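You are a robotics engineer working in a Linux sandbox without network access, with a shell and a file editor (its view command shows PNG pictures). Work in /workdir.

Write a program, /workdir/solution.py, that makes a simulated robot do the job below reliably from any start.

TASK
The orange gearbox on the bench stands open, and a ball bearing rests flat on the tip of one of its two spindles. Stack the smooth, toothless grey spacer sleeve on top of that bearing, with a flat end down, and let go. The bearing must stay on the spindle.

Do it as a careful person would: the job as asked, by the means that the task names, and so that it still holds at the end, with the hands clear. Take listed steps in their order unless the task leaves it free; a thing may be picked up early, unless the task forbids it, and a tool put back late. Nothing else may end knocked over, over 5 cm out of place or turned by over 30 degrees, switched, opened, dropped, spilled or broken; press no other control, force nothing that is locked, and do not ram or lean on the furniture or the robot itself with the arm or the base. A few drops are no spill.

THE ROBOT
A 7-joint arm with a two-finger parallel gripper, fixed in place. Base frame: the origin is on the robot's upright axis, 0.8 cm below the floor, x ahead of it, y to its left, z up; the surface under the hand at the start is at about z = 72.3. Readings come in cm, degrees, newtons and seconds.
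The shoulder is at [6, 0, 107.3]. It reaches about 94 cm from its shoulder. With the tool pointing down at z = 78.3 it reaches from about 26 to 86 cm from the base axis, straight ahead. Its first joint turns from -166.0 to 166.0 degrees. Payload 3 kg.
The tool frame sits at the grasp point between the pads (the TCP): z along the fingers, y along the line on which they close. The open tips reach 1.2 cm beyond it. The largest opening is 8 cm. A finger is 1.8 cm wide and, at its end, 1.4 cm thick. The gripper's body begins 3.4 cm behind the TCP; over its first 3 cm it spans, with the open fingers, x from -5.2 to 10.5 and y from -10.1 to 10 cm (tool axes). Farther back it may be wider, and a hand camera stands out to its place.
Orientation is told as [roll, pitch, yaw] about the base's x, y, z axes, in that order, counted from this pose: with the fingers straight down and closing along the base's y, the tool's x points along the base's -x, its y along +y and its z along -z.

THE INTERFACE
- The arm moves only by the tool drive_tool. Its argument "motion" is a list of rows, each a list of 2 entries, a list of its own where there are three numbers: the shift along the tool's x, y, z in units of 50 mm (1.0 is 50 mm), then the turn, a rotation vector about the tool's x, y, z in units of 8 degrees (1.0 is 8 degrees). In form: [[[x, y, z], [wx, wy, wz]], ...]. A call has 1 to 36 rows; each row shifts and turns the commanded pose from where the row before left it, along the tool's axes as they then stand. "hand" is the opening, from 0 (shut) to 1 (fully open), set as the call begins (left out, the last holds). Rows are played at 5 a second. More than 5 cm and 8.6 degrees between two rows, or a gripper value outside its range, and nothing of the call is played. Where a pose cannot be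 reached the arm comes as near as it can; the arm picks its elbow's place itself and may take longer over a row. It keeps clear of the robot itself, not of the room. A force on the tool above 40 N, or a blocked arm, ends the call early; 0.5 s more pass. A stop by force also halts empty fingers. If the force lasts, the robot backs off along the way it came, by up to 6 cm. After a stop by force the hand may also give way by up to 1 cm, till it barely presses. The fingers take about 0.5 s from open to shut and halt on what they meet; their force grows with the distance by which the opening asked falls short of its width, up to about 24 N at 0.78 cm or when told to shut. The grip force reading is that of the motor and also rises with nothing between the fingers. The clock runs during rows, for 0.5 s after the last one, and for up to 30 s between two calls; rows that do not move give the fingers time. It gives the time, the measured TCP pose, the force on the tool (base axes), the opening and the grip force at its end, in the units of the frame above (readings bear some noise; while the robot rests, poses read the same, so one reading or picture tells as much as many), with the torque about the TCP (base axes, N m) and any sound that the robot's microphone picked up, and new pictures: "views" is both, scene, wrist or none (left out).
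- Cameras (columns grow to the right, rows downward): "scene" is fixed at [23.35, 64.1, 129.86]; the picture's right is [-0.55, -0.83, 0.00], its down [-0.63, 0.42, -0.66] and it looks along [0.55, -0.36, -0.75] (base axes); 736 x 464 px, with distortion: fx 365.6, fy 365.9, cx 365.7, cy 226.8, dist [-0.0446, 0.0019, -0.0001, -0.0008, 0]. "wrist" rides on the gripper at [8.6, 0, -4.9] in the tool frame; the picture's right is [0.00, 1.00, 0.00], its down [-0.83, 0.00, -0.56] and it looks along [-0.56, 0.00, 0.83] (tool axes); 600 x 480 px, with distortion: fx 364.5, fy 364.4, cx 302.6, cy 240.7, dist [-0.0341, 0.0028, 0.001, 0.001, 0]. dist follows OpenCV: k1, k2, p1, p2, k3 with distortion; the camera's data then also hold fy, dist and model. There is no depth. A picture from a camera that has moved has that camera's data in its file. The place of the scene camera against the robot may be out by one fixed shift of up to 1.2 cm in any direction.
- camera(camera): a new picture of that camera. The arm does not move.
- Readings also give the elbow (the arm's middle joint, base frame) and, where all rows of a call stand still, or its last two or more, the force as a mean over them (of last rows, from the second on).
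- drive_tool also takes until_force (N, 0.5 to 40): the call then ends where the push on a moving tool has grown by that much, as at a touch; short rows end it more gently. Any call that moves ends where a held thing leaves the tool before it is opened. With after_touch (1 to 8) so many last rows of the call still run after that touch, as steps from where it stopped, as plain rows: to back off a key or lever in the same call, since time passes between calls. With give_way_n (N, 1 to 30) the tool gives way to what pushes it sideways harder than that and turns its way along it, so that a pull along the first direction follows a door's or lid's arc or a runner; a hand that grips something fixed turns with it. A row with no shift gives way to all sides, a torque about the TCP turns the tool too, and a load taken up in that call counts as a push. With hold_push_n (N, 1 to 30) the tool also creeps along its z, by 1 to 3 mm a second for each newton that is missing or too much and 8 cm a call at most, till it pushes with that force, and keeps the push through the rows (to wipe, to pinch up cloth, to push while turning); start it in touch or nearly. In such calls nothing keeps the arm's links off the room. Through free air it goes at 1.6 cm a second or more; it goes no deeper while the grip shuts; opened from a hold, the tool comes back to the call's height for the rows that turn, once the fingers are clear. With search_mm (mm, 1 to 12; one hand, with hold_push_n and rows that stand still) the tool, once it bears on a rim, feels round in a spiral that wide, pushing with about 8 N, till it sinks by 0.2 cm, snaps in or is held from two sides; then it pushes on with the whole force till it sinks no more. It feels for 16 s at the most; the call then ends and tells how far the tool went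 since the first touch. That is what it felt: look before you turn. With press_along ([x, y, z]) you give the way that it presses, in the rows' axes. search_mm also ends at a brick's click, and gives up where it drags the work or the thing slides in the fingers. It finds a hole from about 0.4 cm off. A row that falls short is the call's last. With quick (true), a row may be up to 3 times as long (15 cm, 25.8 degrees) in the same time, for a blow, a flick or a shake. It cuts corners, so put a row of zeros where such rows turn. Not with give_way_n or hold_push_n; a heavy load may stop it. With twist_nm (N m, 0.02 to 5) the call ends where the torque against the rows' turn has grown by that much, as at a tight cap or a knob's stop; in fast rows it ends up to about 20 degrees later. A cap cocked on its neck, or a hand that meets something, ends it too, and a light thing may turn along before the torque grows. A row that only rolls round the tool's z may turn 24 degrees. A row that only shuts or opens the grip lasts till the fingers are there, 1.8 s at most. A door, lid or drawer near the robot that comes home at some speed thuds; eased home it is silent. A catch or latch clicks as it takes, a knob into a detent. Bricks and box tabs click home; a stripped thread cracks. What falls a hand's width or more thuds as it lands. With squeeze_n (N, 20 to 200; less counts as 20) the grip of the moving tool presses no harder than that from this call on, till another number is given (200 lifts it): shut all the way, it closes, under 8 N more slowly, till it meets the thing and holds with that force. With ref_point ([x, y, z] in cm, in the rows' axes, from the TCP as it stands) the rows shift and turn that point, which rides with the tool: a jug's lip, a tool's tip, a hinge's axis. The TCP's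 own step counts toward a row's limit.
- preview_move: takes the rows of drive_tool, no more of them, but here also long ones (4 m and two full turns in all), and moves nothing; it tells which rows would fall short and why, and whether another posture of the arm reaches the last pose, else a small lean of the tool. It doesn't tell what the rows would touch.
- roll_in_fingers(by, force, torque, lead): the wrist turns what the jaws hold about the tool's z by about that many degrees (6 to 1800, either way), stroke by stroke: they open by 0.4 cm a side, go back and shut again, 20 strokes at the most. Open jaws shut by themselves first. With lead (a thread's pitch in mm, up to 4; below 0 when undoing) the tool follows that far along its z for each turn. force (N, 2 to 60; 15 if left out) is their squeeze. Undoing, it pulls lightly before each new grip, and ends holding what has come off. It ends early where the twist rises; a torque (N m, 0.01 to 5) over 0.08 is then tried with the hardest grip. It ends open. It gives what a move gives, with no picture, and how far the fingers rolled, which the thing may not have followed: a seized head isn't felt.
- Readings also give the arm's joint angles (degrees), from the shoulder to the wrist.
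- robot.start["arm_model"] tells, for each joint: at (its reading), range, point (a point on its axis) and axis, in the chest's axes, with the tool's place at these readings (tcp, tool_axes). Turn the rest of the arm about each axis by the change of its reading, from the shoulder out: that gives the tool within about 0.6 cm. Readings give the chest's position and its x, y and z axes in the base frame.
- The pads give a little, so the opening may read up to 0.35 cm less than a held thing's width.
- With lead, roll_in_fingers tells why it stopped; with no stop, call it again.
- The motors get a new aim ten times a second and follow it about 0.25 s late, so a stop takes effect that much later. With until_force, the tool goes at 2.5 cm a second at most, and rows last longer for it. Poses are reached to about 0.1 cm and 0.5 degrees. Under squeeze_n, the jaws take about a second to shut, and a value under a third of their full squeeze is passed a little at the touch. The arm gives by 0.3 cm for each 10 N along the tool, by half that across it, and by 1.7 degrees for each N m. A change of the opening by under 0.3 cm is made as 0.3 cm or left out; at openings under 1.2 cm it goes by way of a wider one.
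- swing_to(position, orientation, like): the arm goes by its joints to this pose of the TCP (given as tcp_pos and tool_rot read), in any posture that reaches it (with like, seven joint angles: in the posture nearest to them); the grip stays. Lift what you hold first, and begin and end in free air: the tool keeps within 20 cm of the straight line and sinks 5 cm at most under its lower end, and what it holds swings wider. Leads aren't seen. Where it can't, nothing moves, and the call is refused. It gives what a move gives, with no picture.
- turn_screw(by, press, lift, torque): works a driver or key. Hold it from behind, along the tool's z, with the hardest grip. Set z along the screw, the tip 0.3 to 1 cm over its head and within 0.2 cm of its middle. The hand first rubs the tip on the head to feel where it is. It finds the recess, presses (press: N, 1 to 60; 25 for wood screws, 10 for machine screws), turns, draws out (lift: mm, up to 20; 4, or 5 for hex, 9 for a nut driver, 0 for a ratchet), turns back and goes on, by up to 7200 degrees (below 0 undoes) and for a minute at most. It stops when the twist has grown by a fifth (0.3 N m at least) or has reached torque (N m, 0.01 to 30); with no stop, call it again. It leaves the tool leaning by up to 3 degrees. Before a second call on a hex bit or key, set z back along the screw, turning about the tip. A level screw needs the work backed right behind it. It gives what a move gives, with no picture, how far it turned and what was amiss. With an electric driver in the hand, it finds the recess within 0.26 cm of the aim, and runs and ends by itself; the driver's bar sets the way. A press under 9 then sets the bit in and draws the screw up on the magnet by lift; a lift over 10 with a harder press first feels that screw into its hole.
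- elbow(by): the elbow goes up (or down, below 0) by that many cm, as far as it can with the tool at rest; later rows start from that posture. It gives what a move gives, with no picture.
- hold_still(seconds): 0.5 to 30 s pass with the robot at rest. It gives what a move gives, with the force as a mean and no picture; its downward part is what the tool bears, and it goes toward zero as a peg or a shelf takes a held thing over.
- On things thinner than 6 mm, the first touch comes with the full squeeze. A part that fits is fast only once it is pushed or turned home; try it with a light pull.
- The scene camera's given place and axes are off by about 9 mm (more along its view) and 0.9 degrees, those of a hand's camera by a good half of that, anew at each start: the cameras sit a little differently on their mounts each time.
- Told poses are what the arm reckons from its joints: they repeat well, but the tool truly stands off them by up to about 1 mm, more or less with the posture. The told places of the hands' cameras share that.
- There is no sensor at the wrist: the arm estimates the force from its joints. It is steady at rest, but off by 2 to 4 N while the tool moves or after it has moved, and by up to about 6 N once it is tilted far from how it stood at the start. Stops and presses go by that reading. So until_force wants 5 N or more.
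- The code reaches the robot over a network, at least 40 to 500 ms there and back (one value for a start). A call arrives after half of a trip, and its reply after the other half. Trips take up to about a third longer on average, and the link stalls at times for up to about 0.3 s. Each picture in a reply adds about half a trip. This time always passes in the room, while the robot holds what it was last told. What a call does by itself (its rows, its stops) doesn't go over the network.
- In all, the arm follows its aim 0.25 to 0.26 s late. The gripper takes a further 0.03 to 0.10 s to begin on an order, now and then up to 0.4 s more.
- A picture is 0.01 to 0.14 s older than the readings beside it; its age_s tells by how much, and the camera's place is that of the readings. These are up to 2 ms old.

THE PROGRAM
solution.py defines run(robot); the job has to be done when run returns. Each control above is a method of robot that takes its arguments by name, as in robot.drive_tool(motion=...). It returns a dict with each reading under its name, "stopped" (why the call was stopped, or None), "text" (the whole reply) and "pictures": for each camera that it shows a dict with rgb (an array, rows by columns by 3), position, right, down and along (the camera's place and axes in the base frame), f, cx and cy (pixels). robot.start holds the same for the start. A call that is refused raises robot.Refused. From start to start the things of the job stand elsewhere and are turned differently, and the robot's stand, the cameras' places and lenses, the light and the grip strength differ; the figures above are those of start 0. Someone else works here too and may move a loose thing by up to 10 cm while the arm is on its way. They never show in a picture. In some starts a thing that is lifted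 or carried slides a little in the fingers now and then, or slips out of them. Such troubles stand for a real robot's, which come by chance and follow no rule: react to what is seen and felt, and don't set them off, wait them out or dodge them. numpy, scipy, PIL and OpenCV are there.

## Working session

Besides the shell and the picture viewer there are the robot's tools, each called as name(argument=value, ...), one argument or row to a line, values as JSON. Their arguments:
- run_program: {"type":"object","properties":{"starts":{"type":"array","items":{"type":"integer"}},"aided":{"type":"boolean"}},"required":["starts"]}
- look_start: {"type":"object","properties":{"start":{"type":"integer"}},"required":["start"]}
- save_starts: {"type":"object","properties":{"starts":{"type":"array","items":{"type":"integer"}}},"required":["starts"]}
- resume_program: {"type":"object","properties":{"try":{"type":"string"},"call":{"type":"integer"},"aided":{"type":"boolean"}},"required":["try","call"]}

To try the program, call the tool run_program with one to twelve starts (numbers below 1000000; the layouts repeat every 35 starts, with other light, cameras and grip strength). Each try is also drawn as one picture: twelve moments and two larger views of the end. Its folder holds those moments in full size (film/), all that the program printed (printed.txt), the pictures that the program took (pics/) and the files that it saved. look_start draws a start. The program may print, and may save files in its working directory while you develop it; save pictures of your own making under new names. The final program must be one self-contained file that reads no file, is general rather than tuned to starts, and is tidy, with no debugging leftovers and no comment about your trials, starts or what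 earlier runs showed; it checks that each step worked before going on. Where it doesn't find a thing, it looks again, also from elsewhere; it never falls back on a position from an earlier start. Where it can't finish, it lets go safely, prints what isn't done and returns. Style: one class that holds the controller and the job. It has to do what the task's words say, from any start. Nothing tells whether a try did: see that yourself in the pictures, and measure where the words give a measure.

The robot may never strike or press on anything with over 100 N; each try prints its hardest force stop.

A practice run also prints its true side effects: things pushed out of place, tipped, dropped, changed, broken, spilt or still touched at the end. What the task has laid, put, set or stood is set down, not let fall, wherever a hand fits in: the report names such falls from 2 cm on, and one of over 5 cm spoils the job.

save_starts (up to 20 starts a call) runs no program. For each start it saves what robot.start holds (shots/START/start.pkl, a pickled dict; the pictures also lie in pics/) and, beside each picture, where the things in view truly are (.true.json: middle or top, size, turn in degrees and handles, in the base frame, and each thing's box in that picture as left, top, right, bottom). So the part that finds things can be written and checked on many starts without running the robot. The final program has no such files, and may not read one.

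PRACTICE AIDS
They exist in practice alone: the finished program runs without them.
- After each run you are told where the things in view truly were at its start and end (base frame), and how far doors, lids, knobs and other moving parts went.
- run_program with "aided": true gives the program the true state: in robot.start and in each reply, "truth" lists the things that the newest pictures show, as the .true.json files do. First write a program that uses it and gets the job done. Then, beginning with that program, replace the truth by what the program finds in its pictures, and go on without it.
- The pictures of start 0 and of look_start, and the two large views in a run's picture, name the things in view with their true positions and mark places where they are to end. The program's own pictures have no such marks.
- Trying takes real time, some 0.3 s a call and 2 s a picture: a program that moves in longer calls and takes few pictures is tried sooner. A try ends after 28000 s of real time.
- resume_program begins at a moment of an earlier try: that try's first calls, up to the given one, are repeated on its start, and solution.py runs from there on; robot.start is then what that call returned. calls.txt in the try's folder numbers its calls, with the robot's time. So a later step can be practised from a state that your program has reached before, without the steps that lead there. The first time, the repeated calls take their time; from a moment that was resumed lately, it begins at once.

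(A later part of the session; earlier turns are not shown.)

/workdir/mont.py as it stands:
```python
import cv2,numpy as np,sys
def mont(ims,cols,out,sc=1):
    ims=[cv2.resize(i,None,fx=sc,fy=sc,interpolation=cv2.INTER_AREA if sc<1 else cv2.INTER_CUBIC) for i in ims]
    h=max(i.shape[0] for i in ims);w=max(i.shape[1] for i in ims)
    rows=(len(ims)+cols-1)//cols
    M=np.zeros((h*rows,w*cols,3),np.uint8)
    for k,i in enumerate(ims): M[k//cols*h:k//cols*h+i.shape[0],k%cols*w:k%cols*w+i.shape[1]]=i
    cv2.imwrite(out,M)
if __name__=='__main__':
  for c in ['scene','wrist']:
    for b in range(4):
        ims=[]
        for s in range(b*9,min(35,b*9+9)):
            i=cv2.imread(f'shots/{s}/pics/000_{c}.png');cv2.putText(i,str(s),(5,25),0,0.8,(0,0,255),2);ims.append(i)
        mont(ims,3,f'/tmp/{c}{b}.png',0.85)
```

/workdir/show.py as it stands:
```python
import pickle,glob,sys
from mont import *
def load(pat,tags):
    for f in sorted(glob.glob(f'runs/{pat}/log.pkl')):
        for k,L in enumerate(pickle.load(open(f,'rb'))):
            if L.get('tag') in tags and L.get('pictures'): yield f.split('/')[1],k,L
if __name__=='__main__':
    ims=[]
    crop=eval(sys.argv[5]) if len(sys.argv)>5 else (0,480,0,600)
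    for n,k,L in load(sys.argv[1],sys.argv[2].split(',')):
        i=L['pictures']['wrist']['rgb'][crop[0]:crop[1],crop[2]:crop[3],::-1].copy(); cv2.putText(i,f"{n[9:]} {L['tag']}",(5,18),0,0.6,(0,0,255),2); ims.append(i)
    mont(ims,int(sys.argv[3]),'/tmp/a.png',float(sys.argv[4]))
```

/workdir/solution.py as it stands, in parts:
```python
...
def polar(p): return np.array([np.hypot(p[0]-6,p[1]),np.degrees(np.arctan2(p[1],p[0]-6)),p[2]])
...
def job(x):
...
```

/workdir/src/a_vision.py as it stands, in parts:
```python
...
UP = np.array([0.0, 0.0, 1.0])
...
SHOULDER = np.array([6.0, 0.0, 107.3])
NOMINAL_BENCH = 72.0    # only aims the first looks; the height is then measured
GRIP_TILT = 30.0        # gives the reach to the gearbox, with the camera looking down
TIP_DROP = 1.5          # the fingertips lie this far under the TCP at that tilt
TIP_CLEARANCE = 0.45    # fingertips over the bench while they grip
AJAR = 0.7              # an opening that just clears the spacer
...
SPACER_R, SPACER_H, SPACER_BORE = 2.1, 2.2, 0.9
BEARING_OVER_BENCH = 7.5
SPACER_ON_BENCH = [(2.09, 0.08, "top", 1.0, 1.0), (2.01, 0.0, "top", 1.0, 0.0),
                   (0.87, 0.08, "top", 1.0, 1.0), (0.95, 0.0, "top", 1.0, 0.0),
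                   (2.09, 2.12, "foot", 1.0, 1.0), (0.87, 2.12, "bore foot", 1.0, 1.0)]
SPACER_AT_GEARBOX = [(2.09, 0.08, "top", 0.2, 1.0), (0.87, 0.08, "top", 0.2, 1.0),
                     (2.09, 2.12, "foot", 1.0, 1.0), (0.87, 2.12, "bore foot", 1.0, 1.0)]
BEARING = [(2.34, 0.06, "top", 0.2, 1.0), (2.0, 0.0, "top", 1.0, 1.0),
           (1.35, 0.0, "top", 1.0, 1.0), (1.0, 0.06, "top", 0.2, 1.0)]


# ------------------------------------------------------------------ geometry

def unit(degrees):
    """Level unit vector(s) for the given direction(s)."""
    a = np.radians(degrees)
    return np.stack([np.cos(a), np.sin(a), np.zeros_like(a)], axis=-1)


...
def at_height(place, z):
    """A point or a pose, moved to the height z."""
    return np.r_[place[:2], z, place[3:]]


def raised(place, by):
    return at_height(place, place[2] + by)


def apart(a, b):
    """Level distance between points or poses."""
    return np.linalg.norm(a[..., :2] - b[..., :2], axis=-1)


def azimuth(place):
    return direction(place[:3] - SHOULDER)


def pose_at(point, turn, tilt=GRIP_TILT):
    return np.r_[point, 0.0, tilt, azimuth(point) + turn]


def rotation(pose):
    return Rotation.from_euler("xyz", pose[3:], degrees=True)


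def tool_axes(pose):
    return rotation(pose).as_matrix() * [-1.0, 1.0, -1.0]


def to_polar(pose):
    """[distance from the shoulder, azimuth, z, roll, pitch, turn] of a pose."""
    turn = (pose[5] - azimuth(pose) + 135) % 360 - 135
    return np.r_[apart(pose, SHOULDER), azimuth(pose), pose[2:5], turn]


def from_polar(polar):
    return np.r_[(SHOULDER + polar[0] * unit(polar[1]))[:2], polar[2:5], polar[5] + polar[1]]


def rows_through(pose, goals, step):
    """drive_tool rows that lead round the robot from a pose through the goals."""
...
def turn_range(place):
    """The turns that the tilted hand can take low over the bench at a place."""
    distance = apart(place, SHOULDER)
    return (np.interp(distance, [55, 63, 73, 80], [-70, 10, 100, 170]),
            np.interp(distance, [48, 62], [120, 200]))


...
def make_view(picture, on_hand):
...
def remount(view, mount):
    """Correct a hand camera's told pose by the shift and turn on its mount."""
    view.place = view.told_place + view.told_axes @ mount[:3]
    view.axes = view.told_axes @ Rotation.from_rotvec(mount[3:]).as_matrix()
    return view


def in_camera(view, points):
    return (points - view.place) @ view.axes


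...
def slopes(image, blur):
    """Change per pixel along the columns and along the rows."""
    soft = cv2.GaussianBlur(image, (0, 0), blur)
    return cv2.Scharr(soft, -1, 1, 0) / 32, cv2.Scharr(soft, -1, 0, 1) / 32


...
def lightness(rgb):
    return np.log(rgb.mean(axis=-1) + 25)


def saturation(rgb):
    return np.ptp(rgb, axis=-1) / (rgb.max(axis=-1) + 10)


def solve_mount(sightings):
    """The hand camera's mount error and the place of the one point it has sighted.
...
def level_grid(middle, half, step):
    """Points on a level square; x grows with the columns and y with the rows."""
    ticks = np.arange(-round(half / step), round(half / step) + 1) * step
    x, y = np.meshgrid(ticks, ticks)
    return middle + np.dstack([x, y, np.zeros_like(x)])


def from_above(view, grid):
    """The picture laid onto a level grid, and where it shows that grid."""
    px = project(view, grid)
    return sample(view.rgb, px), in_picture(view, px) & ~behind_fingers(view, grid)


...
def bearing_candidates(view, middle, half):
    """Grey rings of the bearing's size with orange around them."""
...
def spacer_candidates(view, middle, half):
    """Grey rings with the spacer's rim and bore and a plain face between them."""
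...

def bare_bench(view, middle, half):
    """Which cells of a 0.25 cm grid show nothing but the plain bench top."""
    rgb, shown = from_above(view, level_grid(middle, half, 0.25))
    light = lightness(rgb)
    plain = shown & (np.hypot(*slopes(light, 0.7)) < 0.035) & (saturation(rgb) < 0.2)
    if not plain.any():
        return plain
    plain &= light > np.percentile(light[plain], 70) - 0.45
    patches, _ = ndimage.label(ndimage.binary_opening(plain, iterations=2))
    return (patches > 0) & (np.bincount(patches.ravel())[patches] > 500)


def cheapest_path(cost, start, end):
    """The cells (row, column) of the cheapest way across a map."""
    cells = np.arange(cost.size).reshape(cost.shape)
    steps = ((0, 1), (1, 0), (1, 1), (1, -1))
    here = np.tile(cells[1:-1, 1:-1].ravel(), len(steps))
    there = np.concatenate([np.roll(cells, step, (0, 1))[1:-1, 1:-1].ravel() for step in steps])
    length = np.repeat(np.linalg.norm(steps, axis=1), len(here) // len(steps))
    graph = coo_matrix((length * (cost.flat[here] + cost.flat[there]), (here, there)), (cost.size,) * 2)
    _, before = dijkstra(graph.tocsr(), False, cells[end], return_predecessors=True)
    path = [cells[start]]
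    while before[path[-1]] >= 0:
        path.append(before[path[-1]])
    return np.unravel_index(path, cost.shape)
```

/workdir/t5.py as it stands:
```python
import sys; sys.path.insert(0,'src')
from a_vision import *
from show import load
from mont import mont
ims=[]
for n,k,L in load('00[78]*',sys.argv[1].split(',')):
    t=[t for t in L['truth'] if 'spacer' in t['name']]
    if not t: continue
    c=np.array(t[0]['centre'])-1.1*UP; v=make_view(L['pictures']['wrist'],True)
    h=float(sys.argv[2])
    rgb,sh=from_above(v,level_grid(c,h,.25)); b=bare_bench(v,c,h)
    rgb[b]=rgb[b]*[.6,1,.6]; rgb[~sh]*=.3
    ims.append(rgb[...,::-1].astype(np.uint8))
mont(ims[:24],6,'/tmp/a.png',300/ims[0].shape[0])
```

View /tmp/a.png

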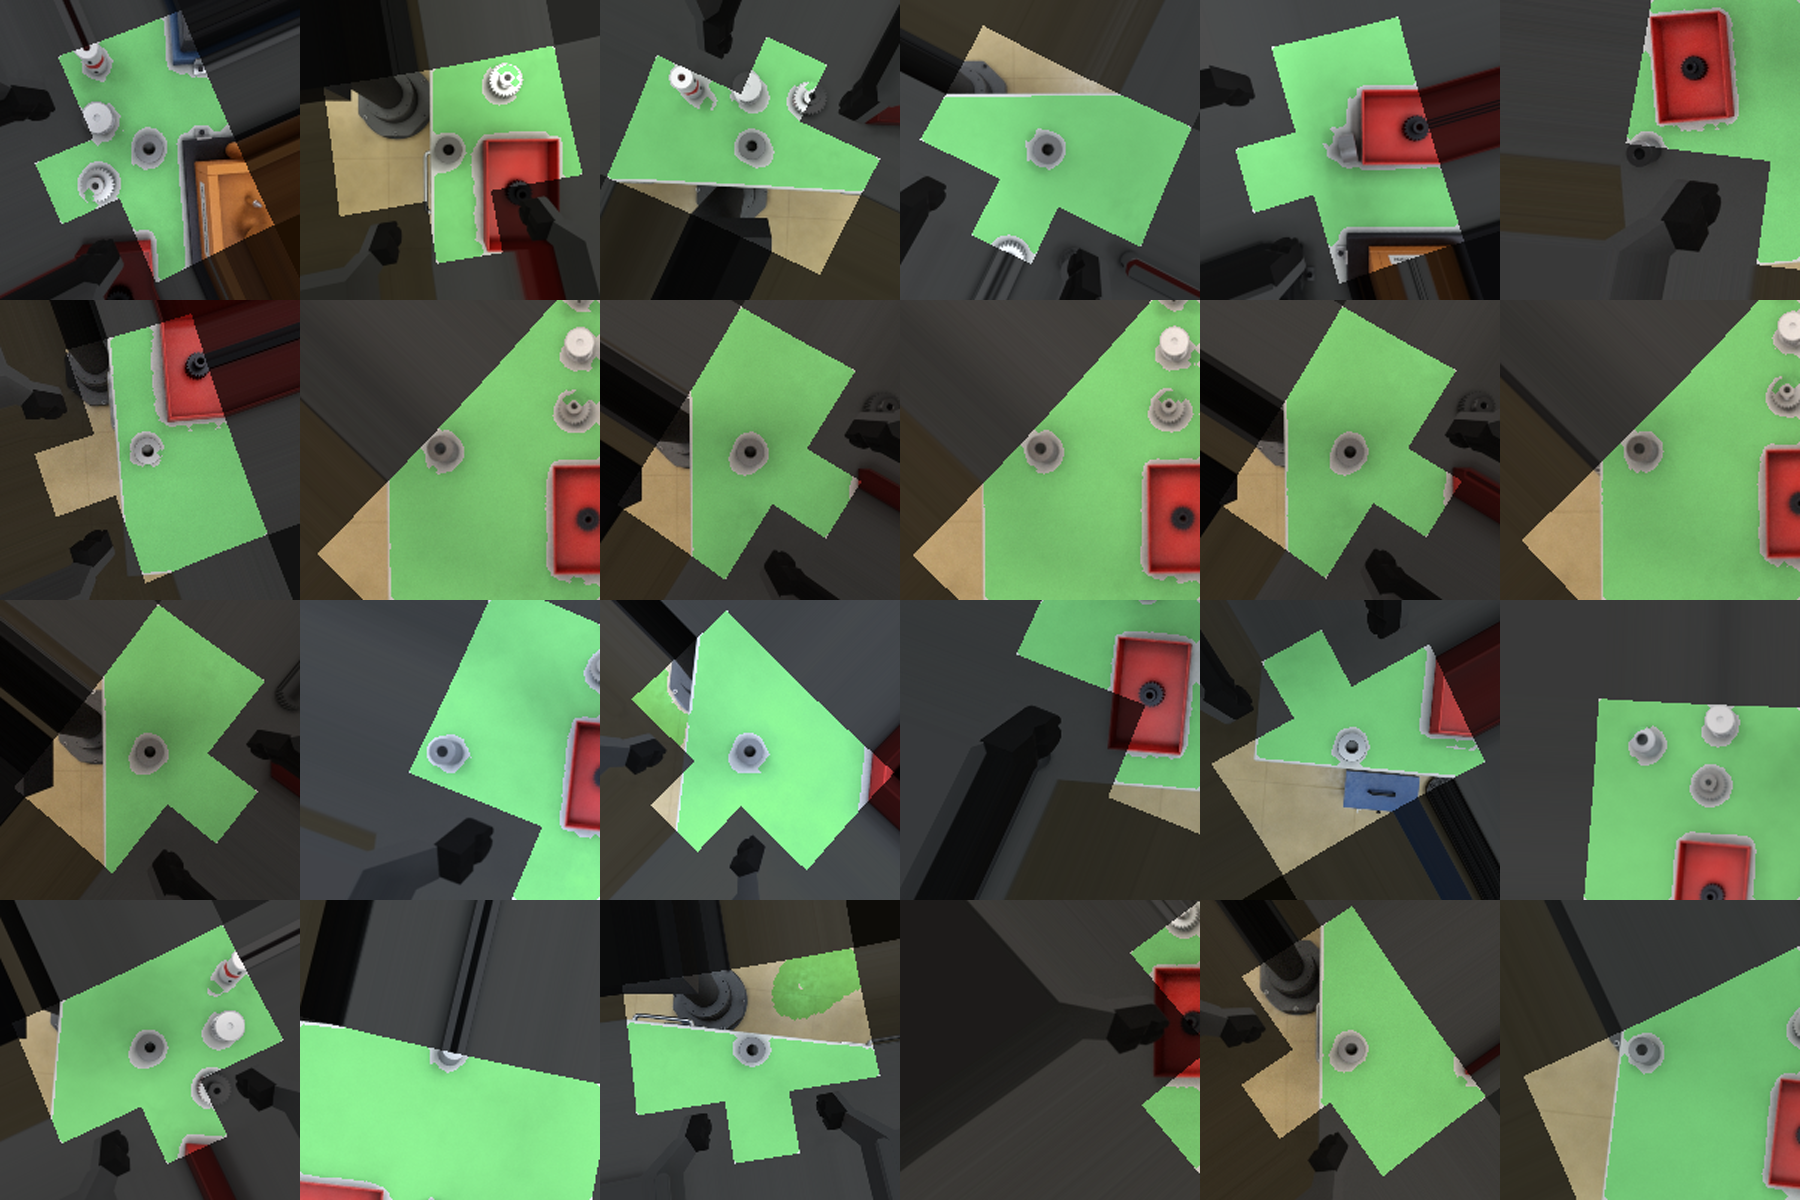

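```bash
cd /workdir && python3 - <<'E'
s=open('src/a_vision.py').read()
a=s.index('def bare_bench'); b=s.index('def cheapest_path')
s=s[:a]+'''def bare_bench(view, grid):
    """Which cells of a map show nothing but the plain bench top."""
    rgb, shown = from_above(view, grid)
    light = lightness(rgb)
    plain = shown & (np.hypot(*slopes(light, 0.7)) < 0.035) & (saturation(rgb) < 0.2)
    if not plain.any():
        return plain
    tint = cv2.GaussianBlur(np.log((rgb[..., 0] + 25) / (rgb[..., 2] + 25)), (0, 0), 1)
    plain &= abs(tint - np.median(tint[plain])) < 0.08
    plain &= light > np.percentile(light[shown], 70) - 0.5
    disc = cv2.getStructuringElement(cv2.MORPH_ELLIPSE, (9, 9))
    patches, _ = ndimage.label(cv2.morphologyEx(np.uint8(plain), cv2.MORPH_OPEN, disc))
    return (patches > 0) & (np.bincount(patches.ravel())[patches] * MAP_STEP ** 2 > 25)


'''+s[b:]
s=s.replace('''           (1.35, 0.0, "top", 1.0, 1.0), (1.0, 0.06, "top", 0.2, 1.0)]
''','''           (1.35, 0.0, "top", 1.0, 1.0), (1.0, 0.06, "top", 0.2, 1.0)]

# The job.
MAP_STEP = 0.25         # cell size of the maps of bare bench
CARRY_HEIGHT = 6.0      # TCP over the bench on the way to the gearbox
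HOVER_HEIGHT = 3.7      # TCP over the bearing before the spacer is lowered
STATION_SHORT = 9.0     # the held spacer is measured this far short of the bearing
MOST_PICKS = 15
''')
open('src/a_vision.py','w').write(s)
E
sed -i 's/b=bare_bench(v,c,h)/b=bare_bench(v,level_grid(c,h,.25))/' t5.py
cat > src/b_job.py <<'E'


# ------------------------------------------------------------------- the job

class SpacerStacker:
    """Drives the arm and does the job, checking each step before the next."""

    def __init__(self, robot):
        self.robot = robot
        self.reading = robot.start
        self.mount = np.zeros(6)
        self.bench = NOMINAL_BENCH
        self.bearing = None         # middle of the bearing's top face
        self.spacer = None          # where the spacer's top face was last seen or held
        self.gripped = None         # that face's middle in the tool frame, as gripped
        self.surveys = []           # (pose, view) of the looks over the whole bench
        self.bench_views = []       # views from which the bare bench is mapped
        self.lens = (self.view().place - self.pose[:3]) @ tool_axes(self.pose)

    def run(self):
        try:
            self.find_bearing()
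            self.survey_bench()
            self.measure_bearing()
            for _ in range(MOST_PICKS):
                if self.pick_spacer() and self.carry(self.station()) and self.stack():
                    self.check_stack()
                    print("Done: the spacer stands on the bearing, and the hand is clear.")
                    return
                self.empty_hand()
            raise RuntimeError("the spacer would not stay in the fingers")
        except (RuntimeError, self.robot.Refused) as trouble:
            self.let_go_safely()
            print(f"Not done: the spacer is not stacked on the bearing, because {trouble}.")

    # ------------------------------------------------------------ controller

    @property
    def pose(self):
        return np.r_[self.reading["tcp_pos"], self.reading["tool_rot"]]

    @property
    def holding(self):
        return abs(self.reading["finger_gap"] - 2 * SPACER_R) < 0.45

    def view(self):
        """The hand camera's picture in the newest reading."""
        return remount(make_view(self.reading["pictures"]["wrist"], True), self.mount)

    def play(self, rows, rest=2, **options):
        """Play rows and come to rest. Returns why they were stopped, or None."""
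        rows = rows + [[[0, 0, 0], [0, 0, 0]]] * rest
        for first in range(0, len(rows), 36):
            self.reading = self.robot.drive_tool(motion=rows[first:first + 36], **options)
            if self.reading["stopped"]:
                break
        return self.reading["stopped"]

    def move(self, *goals, step=3.0, **options):
        """Go through the poses. Returns whether the last one was reached."""
        stopped = self.play(rows_through(self.pose, goals, step), **options)
        if stopped and "left the tool" not in stopped:
            raise RuntimeError(f"the arm was stopped on its way ({stopped})")
        return not stopped and np.linalg.norm((self.pose - goals[-1])[:3]) < 0.5

    def look(self, *goals, **options):
        """Take a picture with the hand at rest, after going through any poses."""
        if goals:
            self.move(*goals, **options)
        self.play([], rest=1, views="wrist")
        return self.view()

    def aim(self, target, turn, tilt, distance):
        """The pose from which the hand camera looks straight at a point."""
        pose = pose_at(target, turn, tilt)
        pose[:3] -= tool_axes(pose) @ (self.lens + distance * np.array([-0.56, 0.0, 0.83]))
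        return pose

    def over_to(self, goal):
        """Poses that lead the empty hand to a goal, above and short of the fixtures."""
        start, end = to_polar(self.pose), to_polar(goal)
        start[2] = max(start[2], self.bench + 15)
        end[2] = max(end[2], self.bench + 15)
        way = [start, end]
        if apart(self.pose, goal) > 20 or abs(end[5] - start[5]) > 30:
            way[1:1] = [np.r_[min(polar[0], 62), polar[1:]] for polar in way]
        return [*map(from_polar, way), goal]

    def touch_down(self, goal, force, step):
        """Lower the hand toward a goal till it bears on something."""
        for _ in range(4):
            height = self.pose[2]
            stopped = self.play(rows_through(self.pose, [goal], step), until_force=force)
            if not stopped or "left the tool" in stopped:
                return False
            if height - self.pose[2] < 0.08:
                return True
        return False

    # --------------------------------------------------------------- bearing

    def lookout(self, toward, tilt):
        """A high pose near the robot, from which to look over the bench."""
        return from_polar(np.array([44, np.clip(toward, -150, 150), self.bench + 40, 0, tilt, 0]))

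    def find_bearing(self):
        """Look round the bench till the hand camera shows the bearing."""
        level = at_height(SHOULDER, self.bench + BEARING_OVER_BENCH)
        hints = [place for name, picture in self.robot.start["pictures"].items()
                 for place in bearing_candidates(make_view(picture, name == "wrist"), level, 96)[:1]]
        sweep = azimuth(self.pose) + np.array([0, 40, -40, -80, 80, 120, -120, -160, 160])
        for toward in [*map(azimuth, hints), *sweep]:
            view = self.look(self.lookout(toward, -5), hand=1.0)
            for place in bearing_candidates(view, level, 96):
                fit = fit_rims(view, BEARING, place, (0.5, 1.0))
                if fit.support > 0.5:
                    self.bearing = fit.top
                    self.bench_views.append(view)
                    return
        raise RuntimeError("no bearing was seen on a spindle of an orange gearbox")

    def station(self):
        """The pose that shows both the bearing and the held spacer."""
        return pose_at(self.bearing + HOVER_HEIGHT * UP - STATION_SHORT * unit(azimuth(self.bearing)), 180)

    def measure_bearing(self):
        """Sight the bearing from all round, which also tells how the camera is mounted."""
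        sightings = []

        def sight(pose, slack):
            view = self.look(pose)
            near = bearing_candidates(view, self.bearing, 8) if slack > 0.3 else []
            fit = fit_rims(view, BEARING, (near + [self.bearing])[0], (slack, 2 * slack))
            if fit.support < 0.5:
                raise RuntimeError("the bearing could not be measured from close by")
            sightings.append((view, in_camera(view, fit.top)))
            self.bench_views.append(view)
            self.mount, self.bearing = solve_mount(sightings)

        for turn, tilt in ((0, -5), (90, 0), (180, GRIP_TILT)):
            sight(self.aim(self.bearing, turn, tilt, 25), 0.5)
        sight(self.station(), 0.25)
        sight(pose_at(raised(self.bearing, HOVER_HEIGHT), 180), 0.2)
        self.bench = self.bearing[2] - BEARING_OVER_BENCH

    # ---------------------------------------------------------------- spacer

    def spacers_in(self, view, around=SHOULDER, half=86):
        """Places where a view seems to show the spacer lying flat."""
        places = spacer_candidates(view, at_height(around[:3], self.bench + SPACER_H), half)
        return [place for place in places if apart(place, self.bearing) > 5]

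    def survey_bench(self):
        """Look over the bench between the robot and the gearbox."""
        for side in (-25, 25):
            pose = self.lookout(azimuth(self.bearing) + side, 22)
            view = self.look(pose)
            self.surveys.append((pose, view))
            self.bench_views.append(view)
            self.spacer = (self.spacers_in(view, view.place, 45) + [self.spacer])[0]

    def spacer_hints(self):
        """Places worth a close look: the last known one, then those in new views."""
        if self.spacer is not None:
            yield self.spacer
        for side in (0, -40, 40, 80, -80):
            view = self.look(*self.over_to(self.lookout(azimuth(self.bearing) + side, 22)), hand=1.0)
            yield from self.spacers_in(view, view.place, 45)[:2]
            scene = self.robot.camera(camera="scene")["pictures"]["scene"]
            yield from self.spacers_in(make_view(scene, False))[:1]

    def find_spacer(self):
        """Stand over the spacer and measure it. Returns that view."""
        for place in self.spacer_hints():
            for _ in range(3):
                top = at_height(place, self.bench + SPACER_H)
                above = self.aim(top, turn_range(top)[1] - 20, GRIP_TILT, 24)
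                view = self.look(*self.over_to(above), hand=1.0)
                self.bench_views.append(view)
                fits = [fit_rims(view, SPACER_ON_BENCH, found, (0.3, 0.5))
                        for found in self.spacers_in(view, top, 25)[:1]]
                if not fits or fits[0].support < 0.5:
                    break
                place = self.spacer = fits[0].top
                if apart(place, top) < 3:
                    return view
        raise RuntimeError("the spacer was not found lying within reach")

    def grip_turn(self, view):
        """The turn of the hand that keeps fingers and body clearest of other things."""
        grid = level_grid(at_height(self.spacer, self.bench), 14, MAP_STEP)
        clutter = ~bare_bench(view, grid) & from_above(view, grid)[1]
        gearbox = apart(grid, self.bearing) < 9
        least, most = turn_range(self.spacer)

        def cost(turn):
            heading = azimuth(self.spacer) + turn + 180
            ahead, aside = ((grid - self.spacer) @ unit(heading + side) for side in (0, 90))
            fingers = (abs(ahead) < 1.6) & (abs(abs(aside) - 4.0) < 1.3)
            heel = (abs(ahead + 5) < 2.5) & (abs(aside) < 10.5)
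            body = (abs(ahead + 2.5) < 6.5) & (abs(aside) < 11)
            return (10 * clutter[fingers].mean() + clutter[heel].mean() + 20 * gearbox[body].mean()
                    + abs(turn - most + 20) / 300)

        return min(np.arange(least, most + 1, 5), key=cost)

    def pick_spacer(self):
        """Grip the spacer at a height found by touch. Returns whether it is held."""
        turn = self.grip_turn(self.find_spacer())
        view = self.look(*self.over_to(pose_at(raised(self.spacer, 4), turn)), hand=AJAR)
        fit = fit_rims(view, SPACER_ON_BENCH, self.spacer, (0.25, 0.4))
        if fit.support < 0.6:
            print("The spacer is no longer where it was; looking again.")
            return False
        self.spacer = fit.top
        grip = pose_at(self.spacer, turn)
        if not (self.move(raised(grip, 2), step=1.0) and self.touch_down(raised(grip, -1.5), 7, 0.2)):
            return False
        felt = self.pose[2] - TIP_DROP
        if felt > self.spacer[2] - SPACER_H + 0.6:
            print("A finger met something beside the spacer; looking again.")
            return False
        view = self.look(at_height(grip, self.pose[2] + TIP_CLEARANCE))
        fit = fit_rims(view, SPACER_ON_BENCH, self.spacer, (0.15, 0.3), hidden=self.finger_cover(view))
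        if fit.support < 0.5 or apart(fit.top, self.pose) > 0.4:
            print("The spacer is not between the fingers; looking again.")
            return False
        self.gripped = (fit.top - self.pose[:3]) @ tool_axes(self.pose) * [1, 0, 1]
        self.play([], rest=4, hand=0.0)
        return self.holding

    # -------------------------------------------------------------- carrying

    def room_map(self):
        """A 1 cm grid over the bench, with each cell's distance from all but bare bench."""
        middle = at_height(self.pose[:3] + self.bearing, 2 * self.bench) / 2
        grid = level_grid(middle, 50, MAP_STEP)
        bare = (apart(grid, self.spacer) < 3.5) & (self.pose[2] < self.bench + 3)
        for view in self.bench_views:
            bare |= bare_bench(remount(view, self.mount), grid)
        return grid[::4, ::4], ndimage.distance_transform_edt(bare)[::4, ::4] * MAP_STEP

    def carry_height(self, place):
        """Low over the bench, rising to clear the gearbox."""
        return np.interp(apart(place, self.bearing), [14, 22],
                         [self.bearing[2] + HOVER_HEIGHT, self.bench + CARRY_HEIGHT])

    def carry(self, goal):
        """Take the spacer to a pose, over bare bench. Returns whether it is still held."""
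        grid, room = self.room_map()
        distance = apart(grid, SHOULDER)
        cost = 1 + 12 * np.clip(1 - room / 6, 0, 1) ** 2
        cost += 50 * ((distance < 28) | (distance > apart(self.station(), SHOULDER) + 1))
        ends = [np.unravel_index(np.argmin(apart(grid, end)), room.shape) for end in (self.pose, goal)]
        path = ndimage.uniform_filter1d(grid[cheapest_path(cost, *ends)], 5, axis=0, mode="nearest")[2:-2:2]
        turns = np.linspace(to_polar(self.pose)[5], to_polar(goal)[5], len(path))
        way = [pose_at(at_height(place, self.carry_height(place)), np.clip(turn, *turn_range(place)))
               for place, turn in zip(path, turns)]
        self.move(raised(self.pose, 0.5), at_height(self.pose, self.carry_height(self.pose)), *way, goal)
        return self.holding

    def empty_hand(self):
        """Set a held spacer down on the nearest bare bench, then open and rise."""
        if self.holding:
            grid, room = self.room_map()
            cost = apart(grid, self.pose) + 15 * np.clip(5 - room, 0, 5)
            cost += 100 * ((apart(grid, self.bearing) < 16) | (abs(apart(grid, SHOULDER) - 53) > 20))
            spot = grid[np.unravel_index(np.argmin(cost), cost.shape)]
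            down = pose_at(spot, turn_range(spot)[1] - 20)
            if self.carry(at_height(down, self.carry_height(spot))) and self.move(raised(down, 4), step=1.5):
                self.touch_down(raised(down, 1), 7, 0.2)
        elif self.reading["finger_gap"] < SPACER_R:
            print("The spacer has slipped out of the fingers; looking for it.")
        self.spacer = self.pose[:3]
        self.play([], rest=3, hand=AJAR)
        self.move(at_height(self.pose, max(self.pose[2], self.bench + 15)), step=2.0)

    # -------------------------------------------------------------- stacking

    def finger_cover(self, view):
        """A test for points that the fingers hide from the hand camera."""
        tcp, axes, gap = self.pose[:3], tool_axes(self.pose), self.reading["finger_gap"]

        def hidden(points):
            line = (np.linspace(points, 0.6 * points + 0.4 * view.place, 12) - tcp) @ axes
            return ((abs(line[..., 0]) < 1.1) & (abs(line[..., 1]) > gap / 2 - 0.15)
                    & (line[..., 2] < 1.4)).any(axis=0)

        return hidden

    def stack(self):
        """Set the spacer on the bearing. Returns False if it needs a new grip first."""
        for _ in range(5):
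            view = self.look()
            if not self.holding:
                return False
            bearing = fit_rims(view, BEARING, self.bearing, (0.15, 0.05))
            if bearing.support < 0.5:
                raise RuntimeError("the bearing no longer rests on its spindle")
            self.bearing = bearing.top
            gripped = self.pose[:3] + tool_axes(self.pose) @ self.gripped
            held = max((fit_rims(view, SPACER_AT_GEARBOX, raised(gripped, -sunk), (0.25, 0.4),
                                 lean_slack=0.05, hidden=self.finger_cover(view))
                        for sunk in (0.0, 0.4, 0.8)), key=lambda fit: fit.support)
            if held.support < 0.7 or np.linalg.norm(held.top - gripped) > 0.8 or held.normal[2] < 0.994:
                print("The spacer has slid too far in the fingers; taking it anew.")
                return False
            if self.lower_onto_bearing(view, held):
                self.play([], rest=5, hand=AJAR)
                self.move(raised(self.pose, 4), step=0.7)
                return True
            if self.holding:
                station = self.station()
                self.move(raised(self.pose, 0.2), raised(self.pose, 2), raised(station, 1), station, step=1.5)
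        return False

    def lower_onto_bearing(self, view, held):
        """Bring the spacer level and centred into touch. Returns whether it sits so."""
        top, normal = in_camera(view, held.top), held.normal @ view.axes
        level = Rotation.from_rotvec(np.cross(held.normal, UP))
        seat = np.r_[raised(self.bearing, SPACER_H) - level.apply(held.top - self.pose[:3]),
                     (level * rotation(self.pose)).as_euler("xyz", degrees=True)]

        def unmoved(now):
            expected = now.place + now.axes @ top
            fit = fit_rims(now, SPACER_AT_GEARBOX[:2], expected, (0.2, 0.3), now.axes @ normal,
                           hidden=self.finger_cover(now))
            return (self.holding and fit.support > 0.6 and apart(fit.top, expected) < 0.1
                    and abs(fit.top[2] - expected[2]) < 0.2)

        if not (self.move(at_height(self.pose, seat[2] + 1.7), raised(seat, 1.7), raised(seat, 0.6), step=1.5)
                and unmoved(self.look()) and self.touch_down(raised(seat, -0.5), 5, 0.05)):
            return False
        now = self.look()
        centre = now.place + now.axes @ (top - normal * SPACER_H / 2)
        return (unmoved(now) and apart(centre, self.bearing) < 0.1
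                and np.linalg.norm((now.axes @ normal)[:2]) < np.radians(0.8))

    def check_stack(self):
        """Withdraw the hand and see that the spacer stands on the bearing."""
        above = self.aim(self.bearing, 180, GRIP_TILT, 20)
        view = self.look(raised(self.pose, 3), above)
        expected = raised(self.bearing, SPACER_H)
        fit = fit_rims(view, SPACER_AT_GEARBOX[:2], expected, (0.2, 0.3))
        self.move(raised(self.station(), 12))
        if fit.support < 0.6 or np.linalg.norm(fit.top - expected) > 0.6:
            raise RuntimeError("it did not stay there when it was let go")

    def let_go_safely(self):
        try:
            self.empty_hand()
        except (RuntimeError, self.robot.Refused) as trouble:
            print(f"The hand could not be withdrawn: {trouble}.")


def run(robot):
    SpacerStacker(robot).run()
E
cat > src/z_dev.py <<'E'


import pickle, sys, traceback
_fit, _run, LOG, FITS = fit_rims, run, [], []
def _caller():
    names=[f.name for f in traceback.extract_stack() if f.name in SpacerStacker.__dict__ and f.name not in ('run','play')]
    return '/'.join(names[-2:])
def fit_rims(view, rims, top, slack, normal=UP, lean_slack=1e-4, hidden=None):
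    f=_fit(view,rims,top,slack,normal,lean_slack,hidden)
    key='ball' if rims is BEARING else 'spacer'
    t=[t for t in LOG[-1].get('truth',[]) if key in t['name']]
    e=(f.top-(.7 if key=='ball' else 1.1)*f.normal-t[0]['centre']).round(2).tolist()+[t[0]['tilt']] if t else None
    print('    fit',_caller(),key,'sup %.2f'%f.support,'moved',(f.top-top).round(2),'lean',np.degrees(f.normal[:2]).round(1),'ERR',e)
    FITS.append(dict(k=len(LOG)-1,who=_caller(),key=key,sup=f.support,moved=f.top-top,top=f.top,normal=f.normal,err=e))
    return f
class _R:
    def __init__(s,r): s.r=r; s.start=r.start; s.Refused=r.Refused; LOG.append(dict(r.start,tag='start'))
    def __getattr__(s,n):
        def call(**k):
            L=getattr(s.r,n)(**k); LOG.append(dict(L,tag=_caller(),args=k,mount=s.job.mount,B=s.job.bearing))
            if 'tcp_pos' in L: print(L['clock'],_caller(),len(k.get('motion',[])),L['tcp_pos'],L['tool_rot'],'F',L.get('mean force',L['force']),'gap',L['finger_gap'],(L['stopped'] or '')[:70],'SHORT' if 'out of reach' in L['text'] else '')
            return L
        return call
def run(robot):
    r=_R(robot); r.job=SpacerStacker(r)
    try: r.job.run()
    except Exception: traceback.print_exc(file=sys.stdout)
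    pickle.dump(LOG,open('log.pkl','wb')); pickle.dump(FITS,open('fits.pkl','wb'))
    print(' '*3000)
E
cat > build.sh <<'E'
#!/bin/bash
cd /workdir; cat src/a_vision.py src/b_job.py > final.py
if [ "$1" = dev ]; then cat final.py src/z_dev.py > solution.py; else cp final.py solution.py; fi
python3 -c "import solution" && wc -l solution.py
E
chmod +x build.sh; ./build.sh dev
```

```text
792 solution.py
```

run_program(
  starts=[0,4,30],
  aided=true,
)

```text
start 0: the program ran to its end; ended at 84 s after 38 calls; force stops 0; side effects: none; picture: runs/009_start0/film.png
truly, at the start (base frame, cm): twenty-two millimetre bearing spacer middle [39.5, 49.9, 73.4], turned -179.0 degrees; ball bearing middle [78.3, 32.0, 79.1], turned -177.0 degrees; reducer pinion middle [58.5, 48.0, 73.6], turned -177.0 degrees; parts tray middle [58.5, 48.0, 73.5], turned -87.0 degrees; new spur gear middle [57.4, 29.9, 73.3], turned -177.0 degrees; twenty-four-tooth timing pulley middle [58.9, 20.0, 73.3], turned -177.0 degrees
truly, at the end (base frame, cm): twenty-two millimetre bearing spacer middle [78.3, 32.0, 80.9], turned -76.0 degrees; ball bearing middle [78.3, 32.0, 79.1], turned -177.0 degrees; new spur gear middle [57.4, 29.9, 73.3], turned -177.0 degrees; twenty-four-tooth timing pulley middle [58.9, 20.0, 73.3], turned -177.0 degrees; click wrench setting dial middle [83.9, 50.9, 93.9], turned to 0.0 degrees (shut 0.0, open 120.0); click wrench middle [82.8, 52.7, 95.7], turned to -0.0 degrees (shut 0.0, open 32.0); shaft coupling middle [59.3, 11.0, 74.3], turned -177.0 degrees; reducer pinion middle [58.5, 48.0, 73.6], turned -177.0 degrees; parts tray middle [58.5, 48.0, 73.5], turned -87.0 degrees; reducer cover middle [97.2, 34.7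, 74.0], turned -87.0 degrees; wiping cloth middle [97.5, 11.4, 72.4], its own corners [[90.8, 19.5, 72.4], [89.4, 5.5, 72.3], [103.7, 3.3, 72.4], [105.3, 17.9, 72.6]], 100% lying open; thumb screw middle [98.5, 50.4, 73.5], turned 179.0 degrees; belt pluck button middle [78.7, -8.2, 74.5], slid to -0.0 (shut 0.0, open 0.4); sockets drawer middle [43.1, 28.7, 60.7], slid to 0.0 (shut 0.0, open 33.6)
truly, parts that move: click wrench setting dial turns from 0 (shut) to 120 (open) degrees: 0 at the start, 0 to 0 on the way, 0 at the end; click wrench turns from 0 (shut) to 32 (open) degrees: -0 at the start, -0 to -0 on the way, -0 at the end; sockets drawer slides from 0 (shut) to 336 (open) mm: 0 at the start, 0 to 0 on the way, 0 at the end; fingers drawer slides from 0 (shut) to 336 (open) mm: 0 at the start, 0 to 0 on the way, 0 at the end; belt pluck button slides from 0 (shut) to 4 (open) mm: -0 at the start, -0 to -0 on the way, -0 at the end

start 4: the program ran to its end; ended at 76 s after 38 calls; force stops 0; side effects: none; picture: runs/009_start4/film.png
truly, at the start (base frame, cm): twenty-two millimetre bearing spacer middle [27.3, 30.8, 73.0], turned 3.0 degrees; ball bearing middle [71.7, 55.2, 78.7], turned -173.0 degrees; new spur gear middle [54.0, 26.5, 72.9], turned -173.0 degrees; twenty-four-tooth timing pulley middle [56.2, 16.7, 72.9], turned -173.0 degrees; shaft coupling middle [57.3, 7.8, 73.9], turned -173.0 degrees; reducer pinion middle [53.9, 44.6, 73.2], turned -173.0 degrees; parts tray middle [53.9, 44.6, 73.1], turned -83.0 degrees; gripper finger middle [56.5, 0.8, 73.6], turned -81.0 degrees; gripper finger middle [61.8, 1.5, 73.6], turned -83.0 degrees; belt pluck button middle [75.1, 15.2, 74.1], slid to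 -0.0 (shut 0.0, open 0.4)
truly, at the end (base frame, cm): twenty-two millimetre bearing spacer middle [71.7, 55.2, 80.5], turned 73.0 degrees; ball bearing middle [71.7, 55.2, 78.7], turned -173.0 degrees; reducer pinion middle [53.9, 44.6, 73.2], turned -173.0 degrees; parts tray middle [53.9, 44.6, 73.1], turned -83.0 degrees; click wrench setting dial middle [75.9, 74.5, 93.5], turned to 0.0 degrees (shut 0.0, open 120.0); click wrench middle [74.7, 76.2, 95.2], turned to -0.0 degrees (shut 0.0, open 32.0); new spur gear middle [54.0, 26.5, 72.9], turned -173.0 degrees; reducer cover middle [90.4, 59.3, 73.6], turned -83.0 degrees; wiping cloth middle [92.3, 36.0, 71.9], its own corners [[85.0, 43.7, 71.9], [84.7, 29.6, 71.9], [99.1, 28.5, 71.9], [99.6, 43.1, 72.1]], 100% lying open; twenty-four-tooth timing pulley middle [56.2, 16.7, 72.9], turned -173.0 degrees; thumb screw middle [90.5, 75.1, 73.1], turned -177.0 degrees; sockets drawer middle [36.8, 49.4, 60.3], slid to 0.0 (shut 0.0, open 33.6)
truly, parts that move: belt pluck button slides from 0 (shut) to 4 (open) mm: -0 at the start, -0 to -0 on the way, -0 at the end; click wrench setting dial turns from 0 (shut) to 120 (open) degrees: 0 at the start, 0 to 0 on the way, 0 at the end; click wrench turns from 0 (shut) to 32 (open) degrees: -0 at the start, -0 to -0 on the way, -0 at the end; sockets drawer slides from 0 (shut) to 336 (open) mm: 0 at the start, 0 to 0 on the way, 0 at the end; fingers drawer slides from 0 (shut) to 336 (open) mm: 0 at the start, 0 to 0 on the way, 0 at the end; screws drawer slides from 0 (shut) to 336 (open) mm: 0 at the start, 0 to 0 on the way, 0 at the end

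start 30: the program ran to its end; ended at 72 s after 24 calls; force stops 0; side effects: none; picture: runs/009_start30/film.png
truly, at the start (base frame, cm): twenty-two millimetre bearing spacer middle [35.2, 47.7, 72.4], turned 71.0 degrees; shaft coupling middle [58.8, 6.4, 73.3], turned -180.0 degrees; twenty-four-tooth timing pulley middle [58.7, 15.4, 72.3], turned -180.0 degrees; gripper finger middle [60.6, -6.6, 73.1], turned -88.0 degrees; gripper finger middle [65.9, -6.5, 73.1], turned -90.0 degrees; new spur gear middle [57.7, 25.4, 72.3], turned -180.0 degrees; encoder battery middle [62.2, -20.2, 73.8], turned -82.0 degrees; belt pluck button middle [80.6, 5.6, 73.5], slid to -0.0 (shut 0.0, open 0.4); encoder battery middle [62.2, -25.5, 73.8], turned -101.0 degrees; tension carriage middle [87.2, -2.7, 74.6], slid to 0.0 (shut -0.4, open 0.4)
truly, at the end (base frame, cm): twenty-two millimetre bearing spacer middle [35.2, 47.7, 72.4], turned 71.0 degrees; ball bearing middle [81.8, 45.8, 78.1], turned -180.0 degrees
truly, parts that move: belt pluck button slides from 0 (shut) to 4 (open) mm: -0 at the start, -0 to -0 on the way, -0 at the end; tension carriage slides from -4 (shut) to 4 (open) mm: 0 at the start, 0 to 0 on the way, 0 at the end
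```

```bash
cd /workdir && cut -c1-190 runs/009_start0/printed.txt | sed 's/ *$//' ; echo; cut -c1-190 runs/009_start30/printed.txt | sed 's/ *$//' | grep -v '/look 1 '
```

```text
3.3 look/move 11 [46.05, 18.26, 112.03] [-0.1, -4.8, 24.8] F [-0.12, -1.01, -0.12] gap 8.01
4.1 find_bearing/look 1 [46.05, 18.28, 112.02] [-0.1, -4.8, 24.8] F [0.0, -0.74, -0.38] gap 8.01
    fit find_bearing ball sup 0.65 moved [-2.02 -0.72  1.9 ] lean [-0. -0.] ERR [-2.07, -0.97, 1.6, 0]
6.9 look/move 9 [49.89, -0.9, 111.91] [0.2, 21.8, -1.3] F [1.34, 1.7, 0.4] gap 8.01
7.7 survey_bench/look 1 [49.89, -0.9, 111.91] [0.2, 21.8, -1.3] F [1.41, 2.46, 0.66] gap 8.01
11.7 look/move 15 [34.95, 33.1, 111.99] [0.0, 22.0, 48.6] F [0.78, -0.25, 0.63] gap 8.01
12.5 survey_bench/look 1 [34.95, 33.1, 111.99] [0.0, 22.0, 48.6] F [1.22, -0.76, 1.25] gap 8.01
16.8 look/move 17 [70.06, 28.56, 96.72] [0.1, -4.8, 24.4] F [0.42, -0.09, 0.97] gap 8.01
17.6 measure_bearing/look 1 [70.06, 28.57, 96.74] [0.1, -4.8, 24.4] F [-0.46, -0.42, 1.26] gap 8.01
    fit measure_bearing ball sup 0.82 moved [ 1.1   0.56 -1.39] lean [0. 0.] ERR [-0.47, -0.41, 0.21, 0]
21.4 look/move 15 [79.89, 26.58, 95.95] [-0.2, -0.2, 113.5] F [0.88, -0.25, -0.03] gap 8.01
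22.2 measure_bearing/look 1 [79.89, 26.59, 95.98] [-0.2, -0.1, 113.5] F [0.88, -0.05, -0.25] gap 8.01
    fit measure_bearing ball sup 0.93 moved [ 0.05 -0.21  0.18] lean [ 0. -0.] ERR [0.33, -0.63, 0.38, 0]
26.1 look/move 16 [75.38, 30.49, 96.08] [0.2, 30.2, -155.9] F [1.18, -0.11, -0.59] gap 8.01
27.0 measure_bearing/look 1 [75.38, 30.5, 96.08] [0.2, 30.2, -156.0] F [1.51, -0.13, -0.9] gap 8.01
    fit measure_bearing ball sup 1.00 moved [0.08 0.03 0.15] lean [0. 0.] ERR [0.1, -0.07, -0.03, 0]
29.2 look/move 7 [69.99, 28.31, 83.43] [0.0, 29.6, -156.1] F [0.98, -0.05, -0.05] gap 8.01
30.1 measure_bearing/look 1 [70.01, 28.31, 83.45] [0.0, 29.6, -156.1] F [1.39, 0.17, 0.13] gap 8.01
    fit measure_bearing ball sup 0.78 moved [0.   0.08 0.09] lean [-0.  0.] ERR [0.02, -0.02, 0.06, 0]
32.1 look/move 6 [78.27, 31.83, 83.52] [0.0, 30.2, -156.5] F [0.28, -1.03, -1.08] gap 8.01
32.9 measure_bearing/look 1 [78.27, 31.82, 83.53] [0.0, 30.2, -156.5] F [0.15, -1.56, -1.44] gap 8.01
    fit measure_bearing ball sup 0.70 moved [-0.02 -0.03  0.01] lean [0. 0.] ERR [-0.01, -0.14, 0.01, 0]
38.6 look/move 25 [37.08, 47.43, 89.94] [0.0, 29.8, -135.0] F [0.1, 0.12, 0.44] gap 8.01
39.4 find_spacer/look 1 [37.08, 47.43, 89.94] [0.0, 29.8, -135.0] F [0.29, -0.14, 0.46] gap 8.01
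    fit pick_spacer/find_spacer spacer sup 0.71 moved [-0.08  0.01  0.42] lean [-0. -0.] ERR [0.06, -0.17, 0.42, 0]
45.7 look/move 26 [39.6, 49.74, 78.93] [-0.1, 29.8, 100.8] F [-0.01, -0.28, 0.26] gap 5.61
46.5 pick_spacer/look 1 [39.6, 49.74, 78.95] [-0.1, 29.8, 100.8] F [0.15, -0.35, 0.48] gap 5.61
    fit pick_spacer spacer sup 0.65 moved [-0.02  0.14 -0.27] lean [-0.  0.] ERR [0.04, -0.03, 0.14, 0]
48.3 pick_spacer/move 5 [39.53, 49.93, 76.71] [-0.1, 29.8, 100.8] F [0.77, -1.42, 1.03] gap 5.61
52.4 pick_spacer/touch_down 20 [39.55, 49.97, 73.84] [0.2, 30.2, 101.0] F [-0.7, -1.9, 0.9] gap 5.59 stopped in row 17: the force on the tool changed by as much as was ask
53.8 pick_spacer/touch_down 6 [39.54, 49.97, 73.83] [-0.1, 30.0, 101.2] F [-0.2, 0.8, -0.1] gap 5.61 stopped in row 4: the force on the tool changed by as much as was aske
55.0 look/move 3 [39.51, 49.85, 74.28] [-0.1, 30.0, 101.2] F [-1.29, 0.81, -0.22] gap 5.61
55.8 pick_spacer/look 1 [39.51, 49.84, 74.27] [-0.1, 30.0, 101.2] F [-1.41, 0.9, -0.45] gap 5.61
    fit pick_spacer spacer sup 0.69 moved [-0.01 -0.02  0.08] lean [-0.  0.] ERR [0.04, -0.05, 0.22, 0]
57.5 pick_spacer 4 [39.49, 49.84, 74.27] [-0.2, 30.0, 101.1] F [-1.77, 0.9, -0.37] gap 4.16
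64.4 carry/move 30 [70.09, 28.12, 83.44] [-0.1, 29.8, -156.5] F [0.53, -0.23, -2.0] gap 4.16
65.2 stack/look 1 [70.09, 28.12, 83.45] [-0.1, 29.8, -156.5] F [-0.33, -0.26, -2.38] gap 4.16
    fit stack ball sup 0.76 moved [ 0.01 -0.01 -0.03] lean [0. 0.] ERR [0.02, -0.12, -0.03, 0]
    fit stack spacer sup 0.78 moved [-0.01 -0.04 -0.04] lean [0.2 0.7] ERR [-0.02, -0.14, 0.16, 0]
    fit stack spacer sup 0.78 moved [-0.01 -0.04  0.35] lean [0.2 0.7] ERR [-0.03, -0.14, 0.16, 0]
    fit stack spacer sup 0.78 moved [-0.01 -0.04  0.75] lean [0.2 0.7] ERR [-0.02, -0.14, 0.16, 0]
68.4 lower_onto_bearing/move 11 [78.32, 31.97, 82.14] [-0.7, 30.3, -156.8] F [0.48, 0.01, -2.66] gap 4.16
69.2 lower_onto_bearing/look 1 [78.32, 31.97, 82.15] [-0.7, 30.3, -156.8] F [0.12, -0.12, -2.8] gap 4.16
    fit stack/lower_onto_bearing spacer sup 0.96 moved [ 0.   -0.   -0.01] lean [-0.1  0. ] ERR [0.0, -0.17, 0.16, 1]
72.8 lower_onto_bearing/touch_down 24 [78.28, 31.91, 81.71] [-0.7, 30.3, -156.8] F [-0.2, -0.3, 0.3] gap 4.16 stopped in row 15: the force on the tool changed by as much as was ask
75.2 lower_onto_bearing/touch_down 16 [78.3, 31.93, 81.7] [-0.7, 30.3, -156.8] F [-0.5, -1.2, 1.5] gap 4.16 stopped in row 9: the force on the tool changed by as much as was aske
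76.0 lower_onto_bearing/look 1 [78.3, 31.93, 81.7] [-0.7, 30.3, -156.8] F [-0.65, -1.15, 0.96] gap 4.16
    fit stack/lower_onto_bearing spacer sup 0.89 moved [0.01 0.   0.01] lean [-0.   0.1] ERR [0.03, -0.1, 0.12, 0]
77.9 stack 5 [78.3, 31.93, 81.7] [-0.7, 30.3, -156.8] F [-0.18, -1.02, 0.67] gap 5.54
80.1 stack/move 8 [78.25, 31.98, 85.75] [-0.7, 30.3, -156.8] F [0.21, -1.41, 0.36] gap 5.54
81.7 look/move 5 [75.02, 30.31, 91.12] [-0.1, 30.0, -156.2] F [1.61, -1.18, 0.56] gap 5.54
82.5 check_stack/look 1 [75.02, 30.32, 91.11] [-0.1, 30.0, -156.2] F [2.41, -1.01, 0.32] gap 5.54
    fit check_stack spacer sup 0.82 moved [-0.04  0.02  0.2 ] lean [-0.  0.] ERR [-0.02, -0.09, 0.17, 0]
84.2 check_stack/move 5 [70.08, 28.36, 95.51] [-0.1, 30.0, -156.2] F [-0.07, 0.26, -0.29] gap 5.54
Done: the spacer stands on the bearing, and the hand is clear.


2.5 look/move 7 [49.71, 4.84, 111.97] [0.1, -4.9, 6.1] F [-1.0, 0.81, 0.08] gap 8.0
    fit find_bearing ball sup 0.47 moved [-0.54 -0.27  1.54] lean [ 0. -0.] ERR [-1.84, -1.82, 2.24, 0]
6.9 look/move 13 [36.34, 31.84, 111.99] [-0.3, -4.9, 46.3] F [-1.3, -2.57, -0.58] gap 8.0
13.2 look/move 23 [42.8, -24.36, 111.78] [0.1, -4.8, -33.4] F [-1.01, -0.65, 1.44] gap 8.0
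17.6 look/move 13 [18.34, -42.24, 111.97] [0.1, -4.9, -73.5] F [0.2, 0.19, 0.46] gap 8.0
26.5 look/move 36 [23.82, 40.53, 111.79] [-0.3, -4.8, 66.6] F [0.1, -0.5, 0.9] gap 8.0
28.5 look/move 7 [9.35, 44.05, 111.77] [0.1, -4.7, 85.8] F [0.53, 1.05, 0.07] gap 8.0
34.3 look/move 13 [-15.35, 38.48, 111.97] [-0.1, -5.3, 119.3] F [0.2, 1.0, 0.8] gap 8.0  SHORT
43.2 look/move 36 [47.01, -15.66, 112.44] [-0.1, -5.2, -20.7] F [0.0, 0.0, 0.8] gap 8.0
49.0 look/move 26 [-11.93, -40.28, 112.57] [0.1, -5.0, -113.8] F [-1.18, -1.62, 0.17] gap 8.0
52.1 look/move 12 [-22.95, -33.17, 112.26] [0.1, -5.0, -131.1] F [-0.3, -2.5, 0.3] gap 8.0  SHORT
61.0 look/move 36 [49.57, 5.93, 112.34] [-0.4, -5.1, 7.4] F [-0.9, -1.5, 0.3] gap 8.0
67.4 look/move 36 [-14.84, 38.76, 112.17] [0.0, -4.8, 118.0] F [-1.3, -0.2, -0.6] gap 8.0  SHORT
68.2 look/move 3 [-14.79, 38.78, 112.19] [0.1, -4.9, 118.0] F [-1.1, -0.5, -0.6] gap 8.0  SHORT
70.8 let_go_safely/empty_hand 3 [-14.79, 38.79, 112.18] [0.1, -4.8, 118.0] F [-1.26, -0.35, -0.36] gap 5.6
72.0 empty_hand/move 3 [-14.79, 38.79, 112.18] [0.1, -4.8, 118.0] F [-1.24, -0.33, -0.35] gap 5.6
Not done: the spacer is not stacked on the bearing, because no bearing was seen on a spindle of an orange gearbox.
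```

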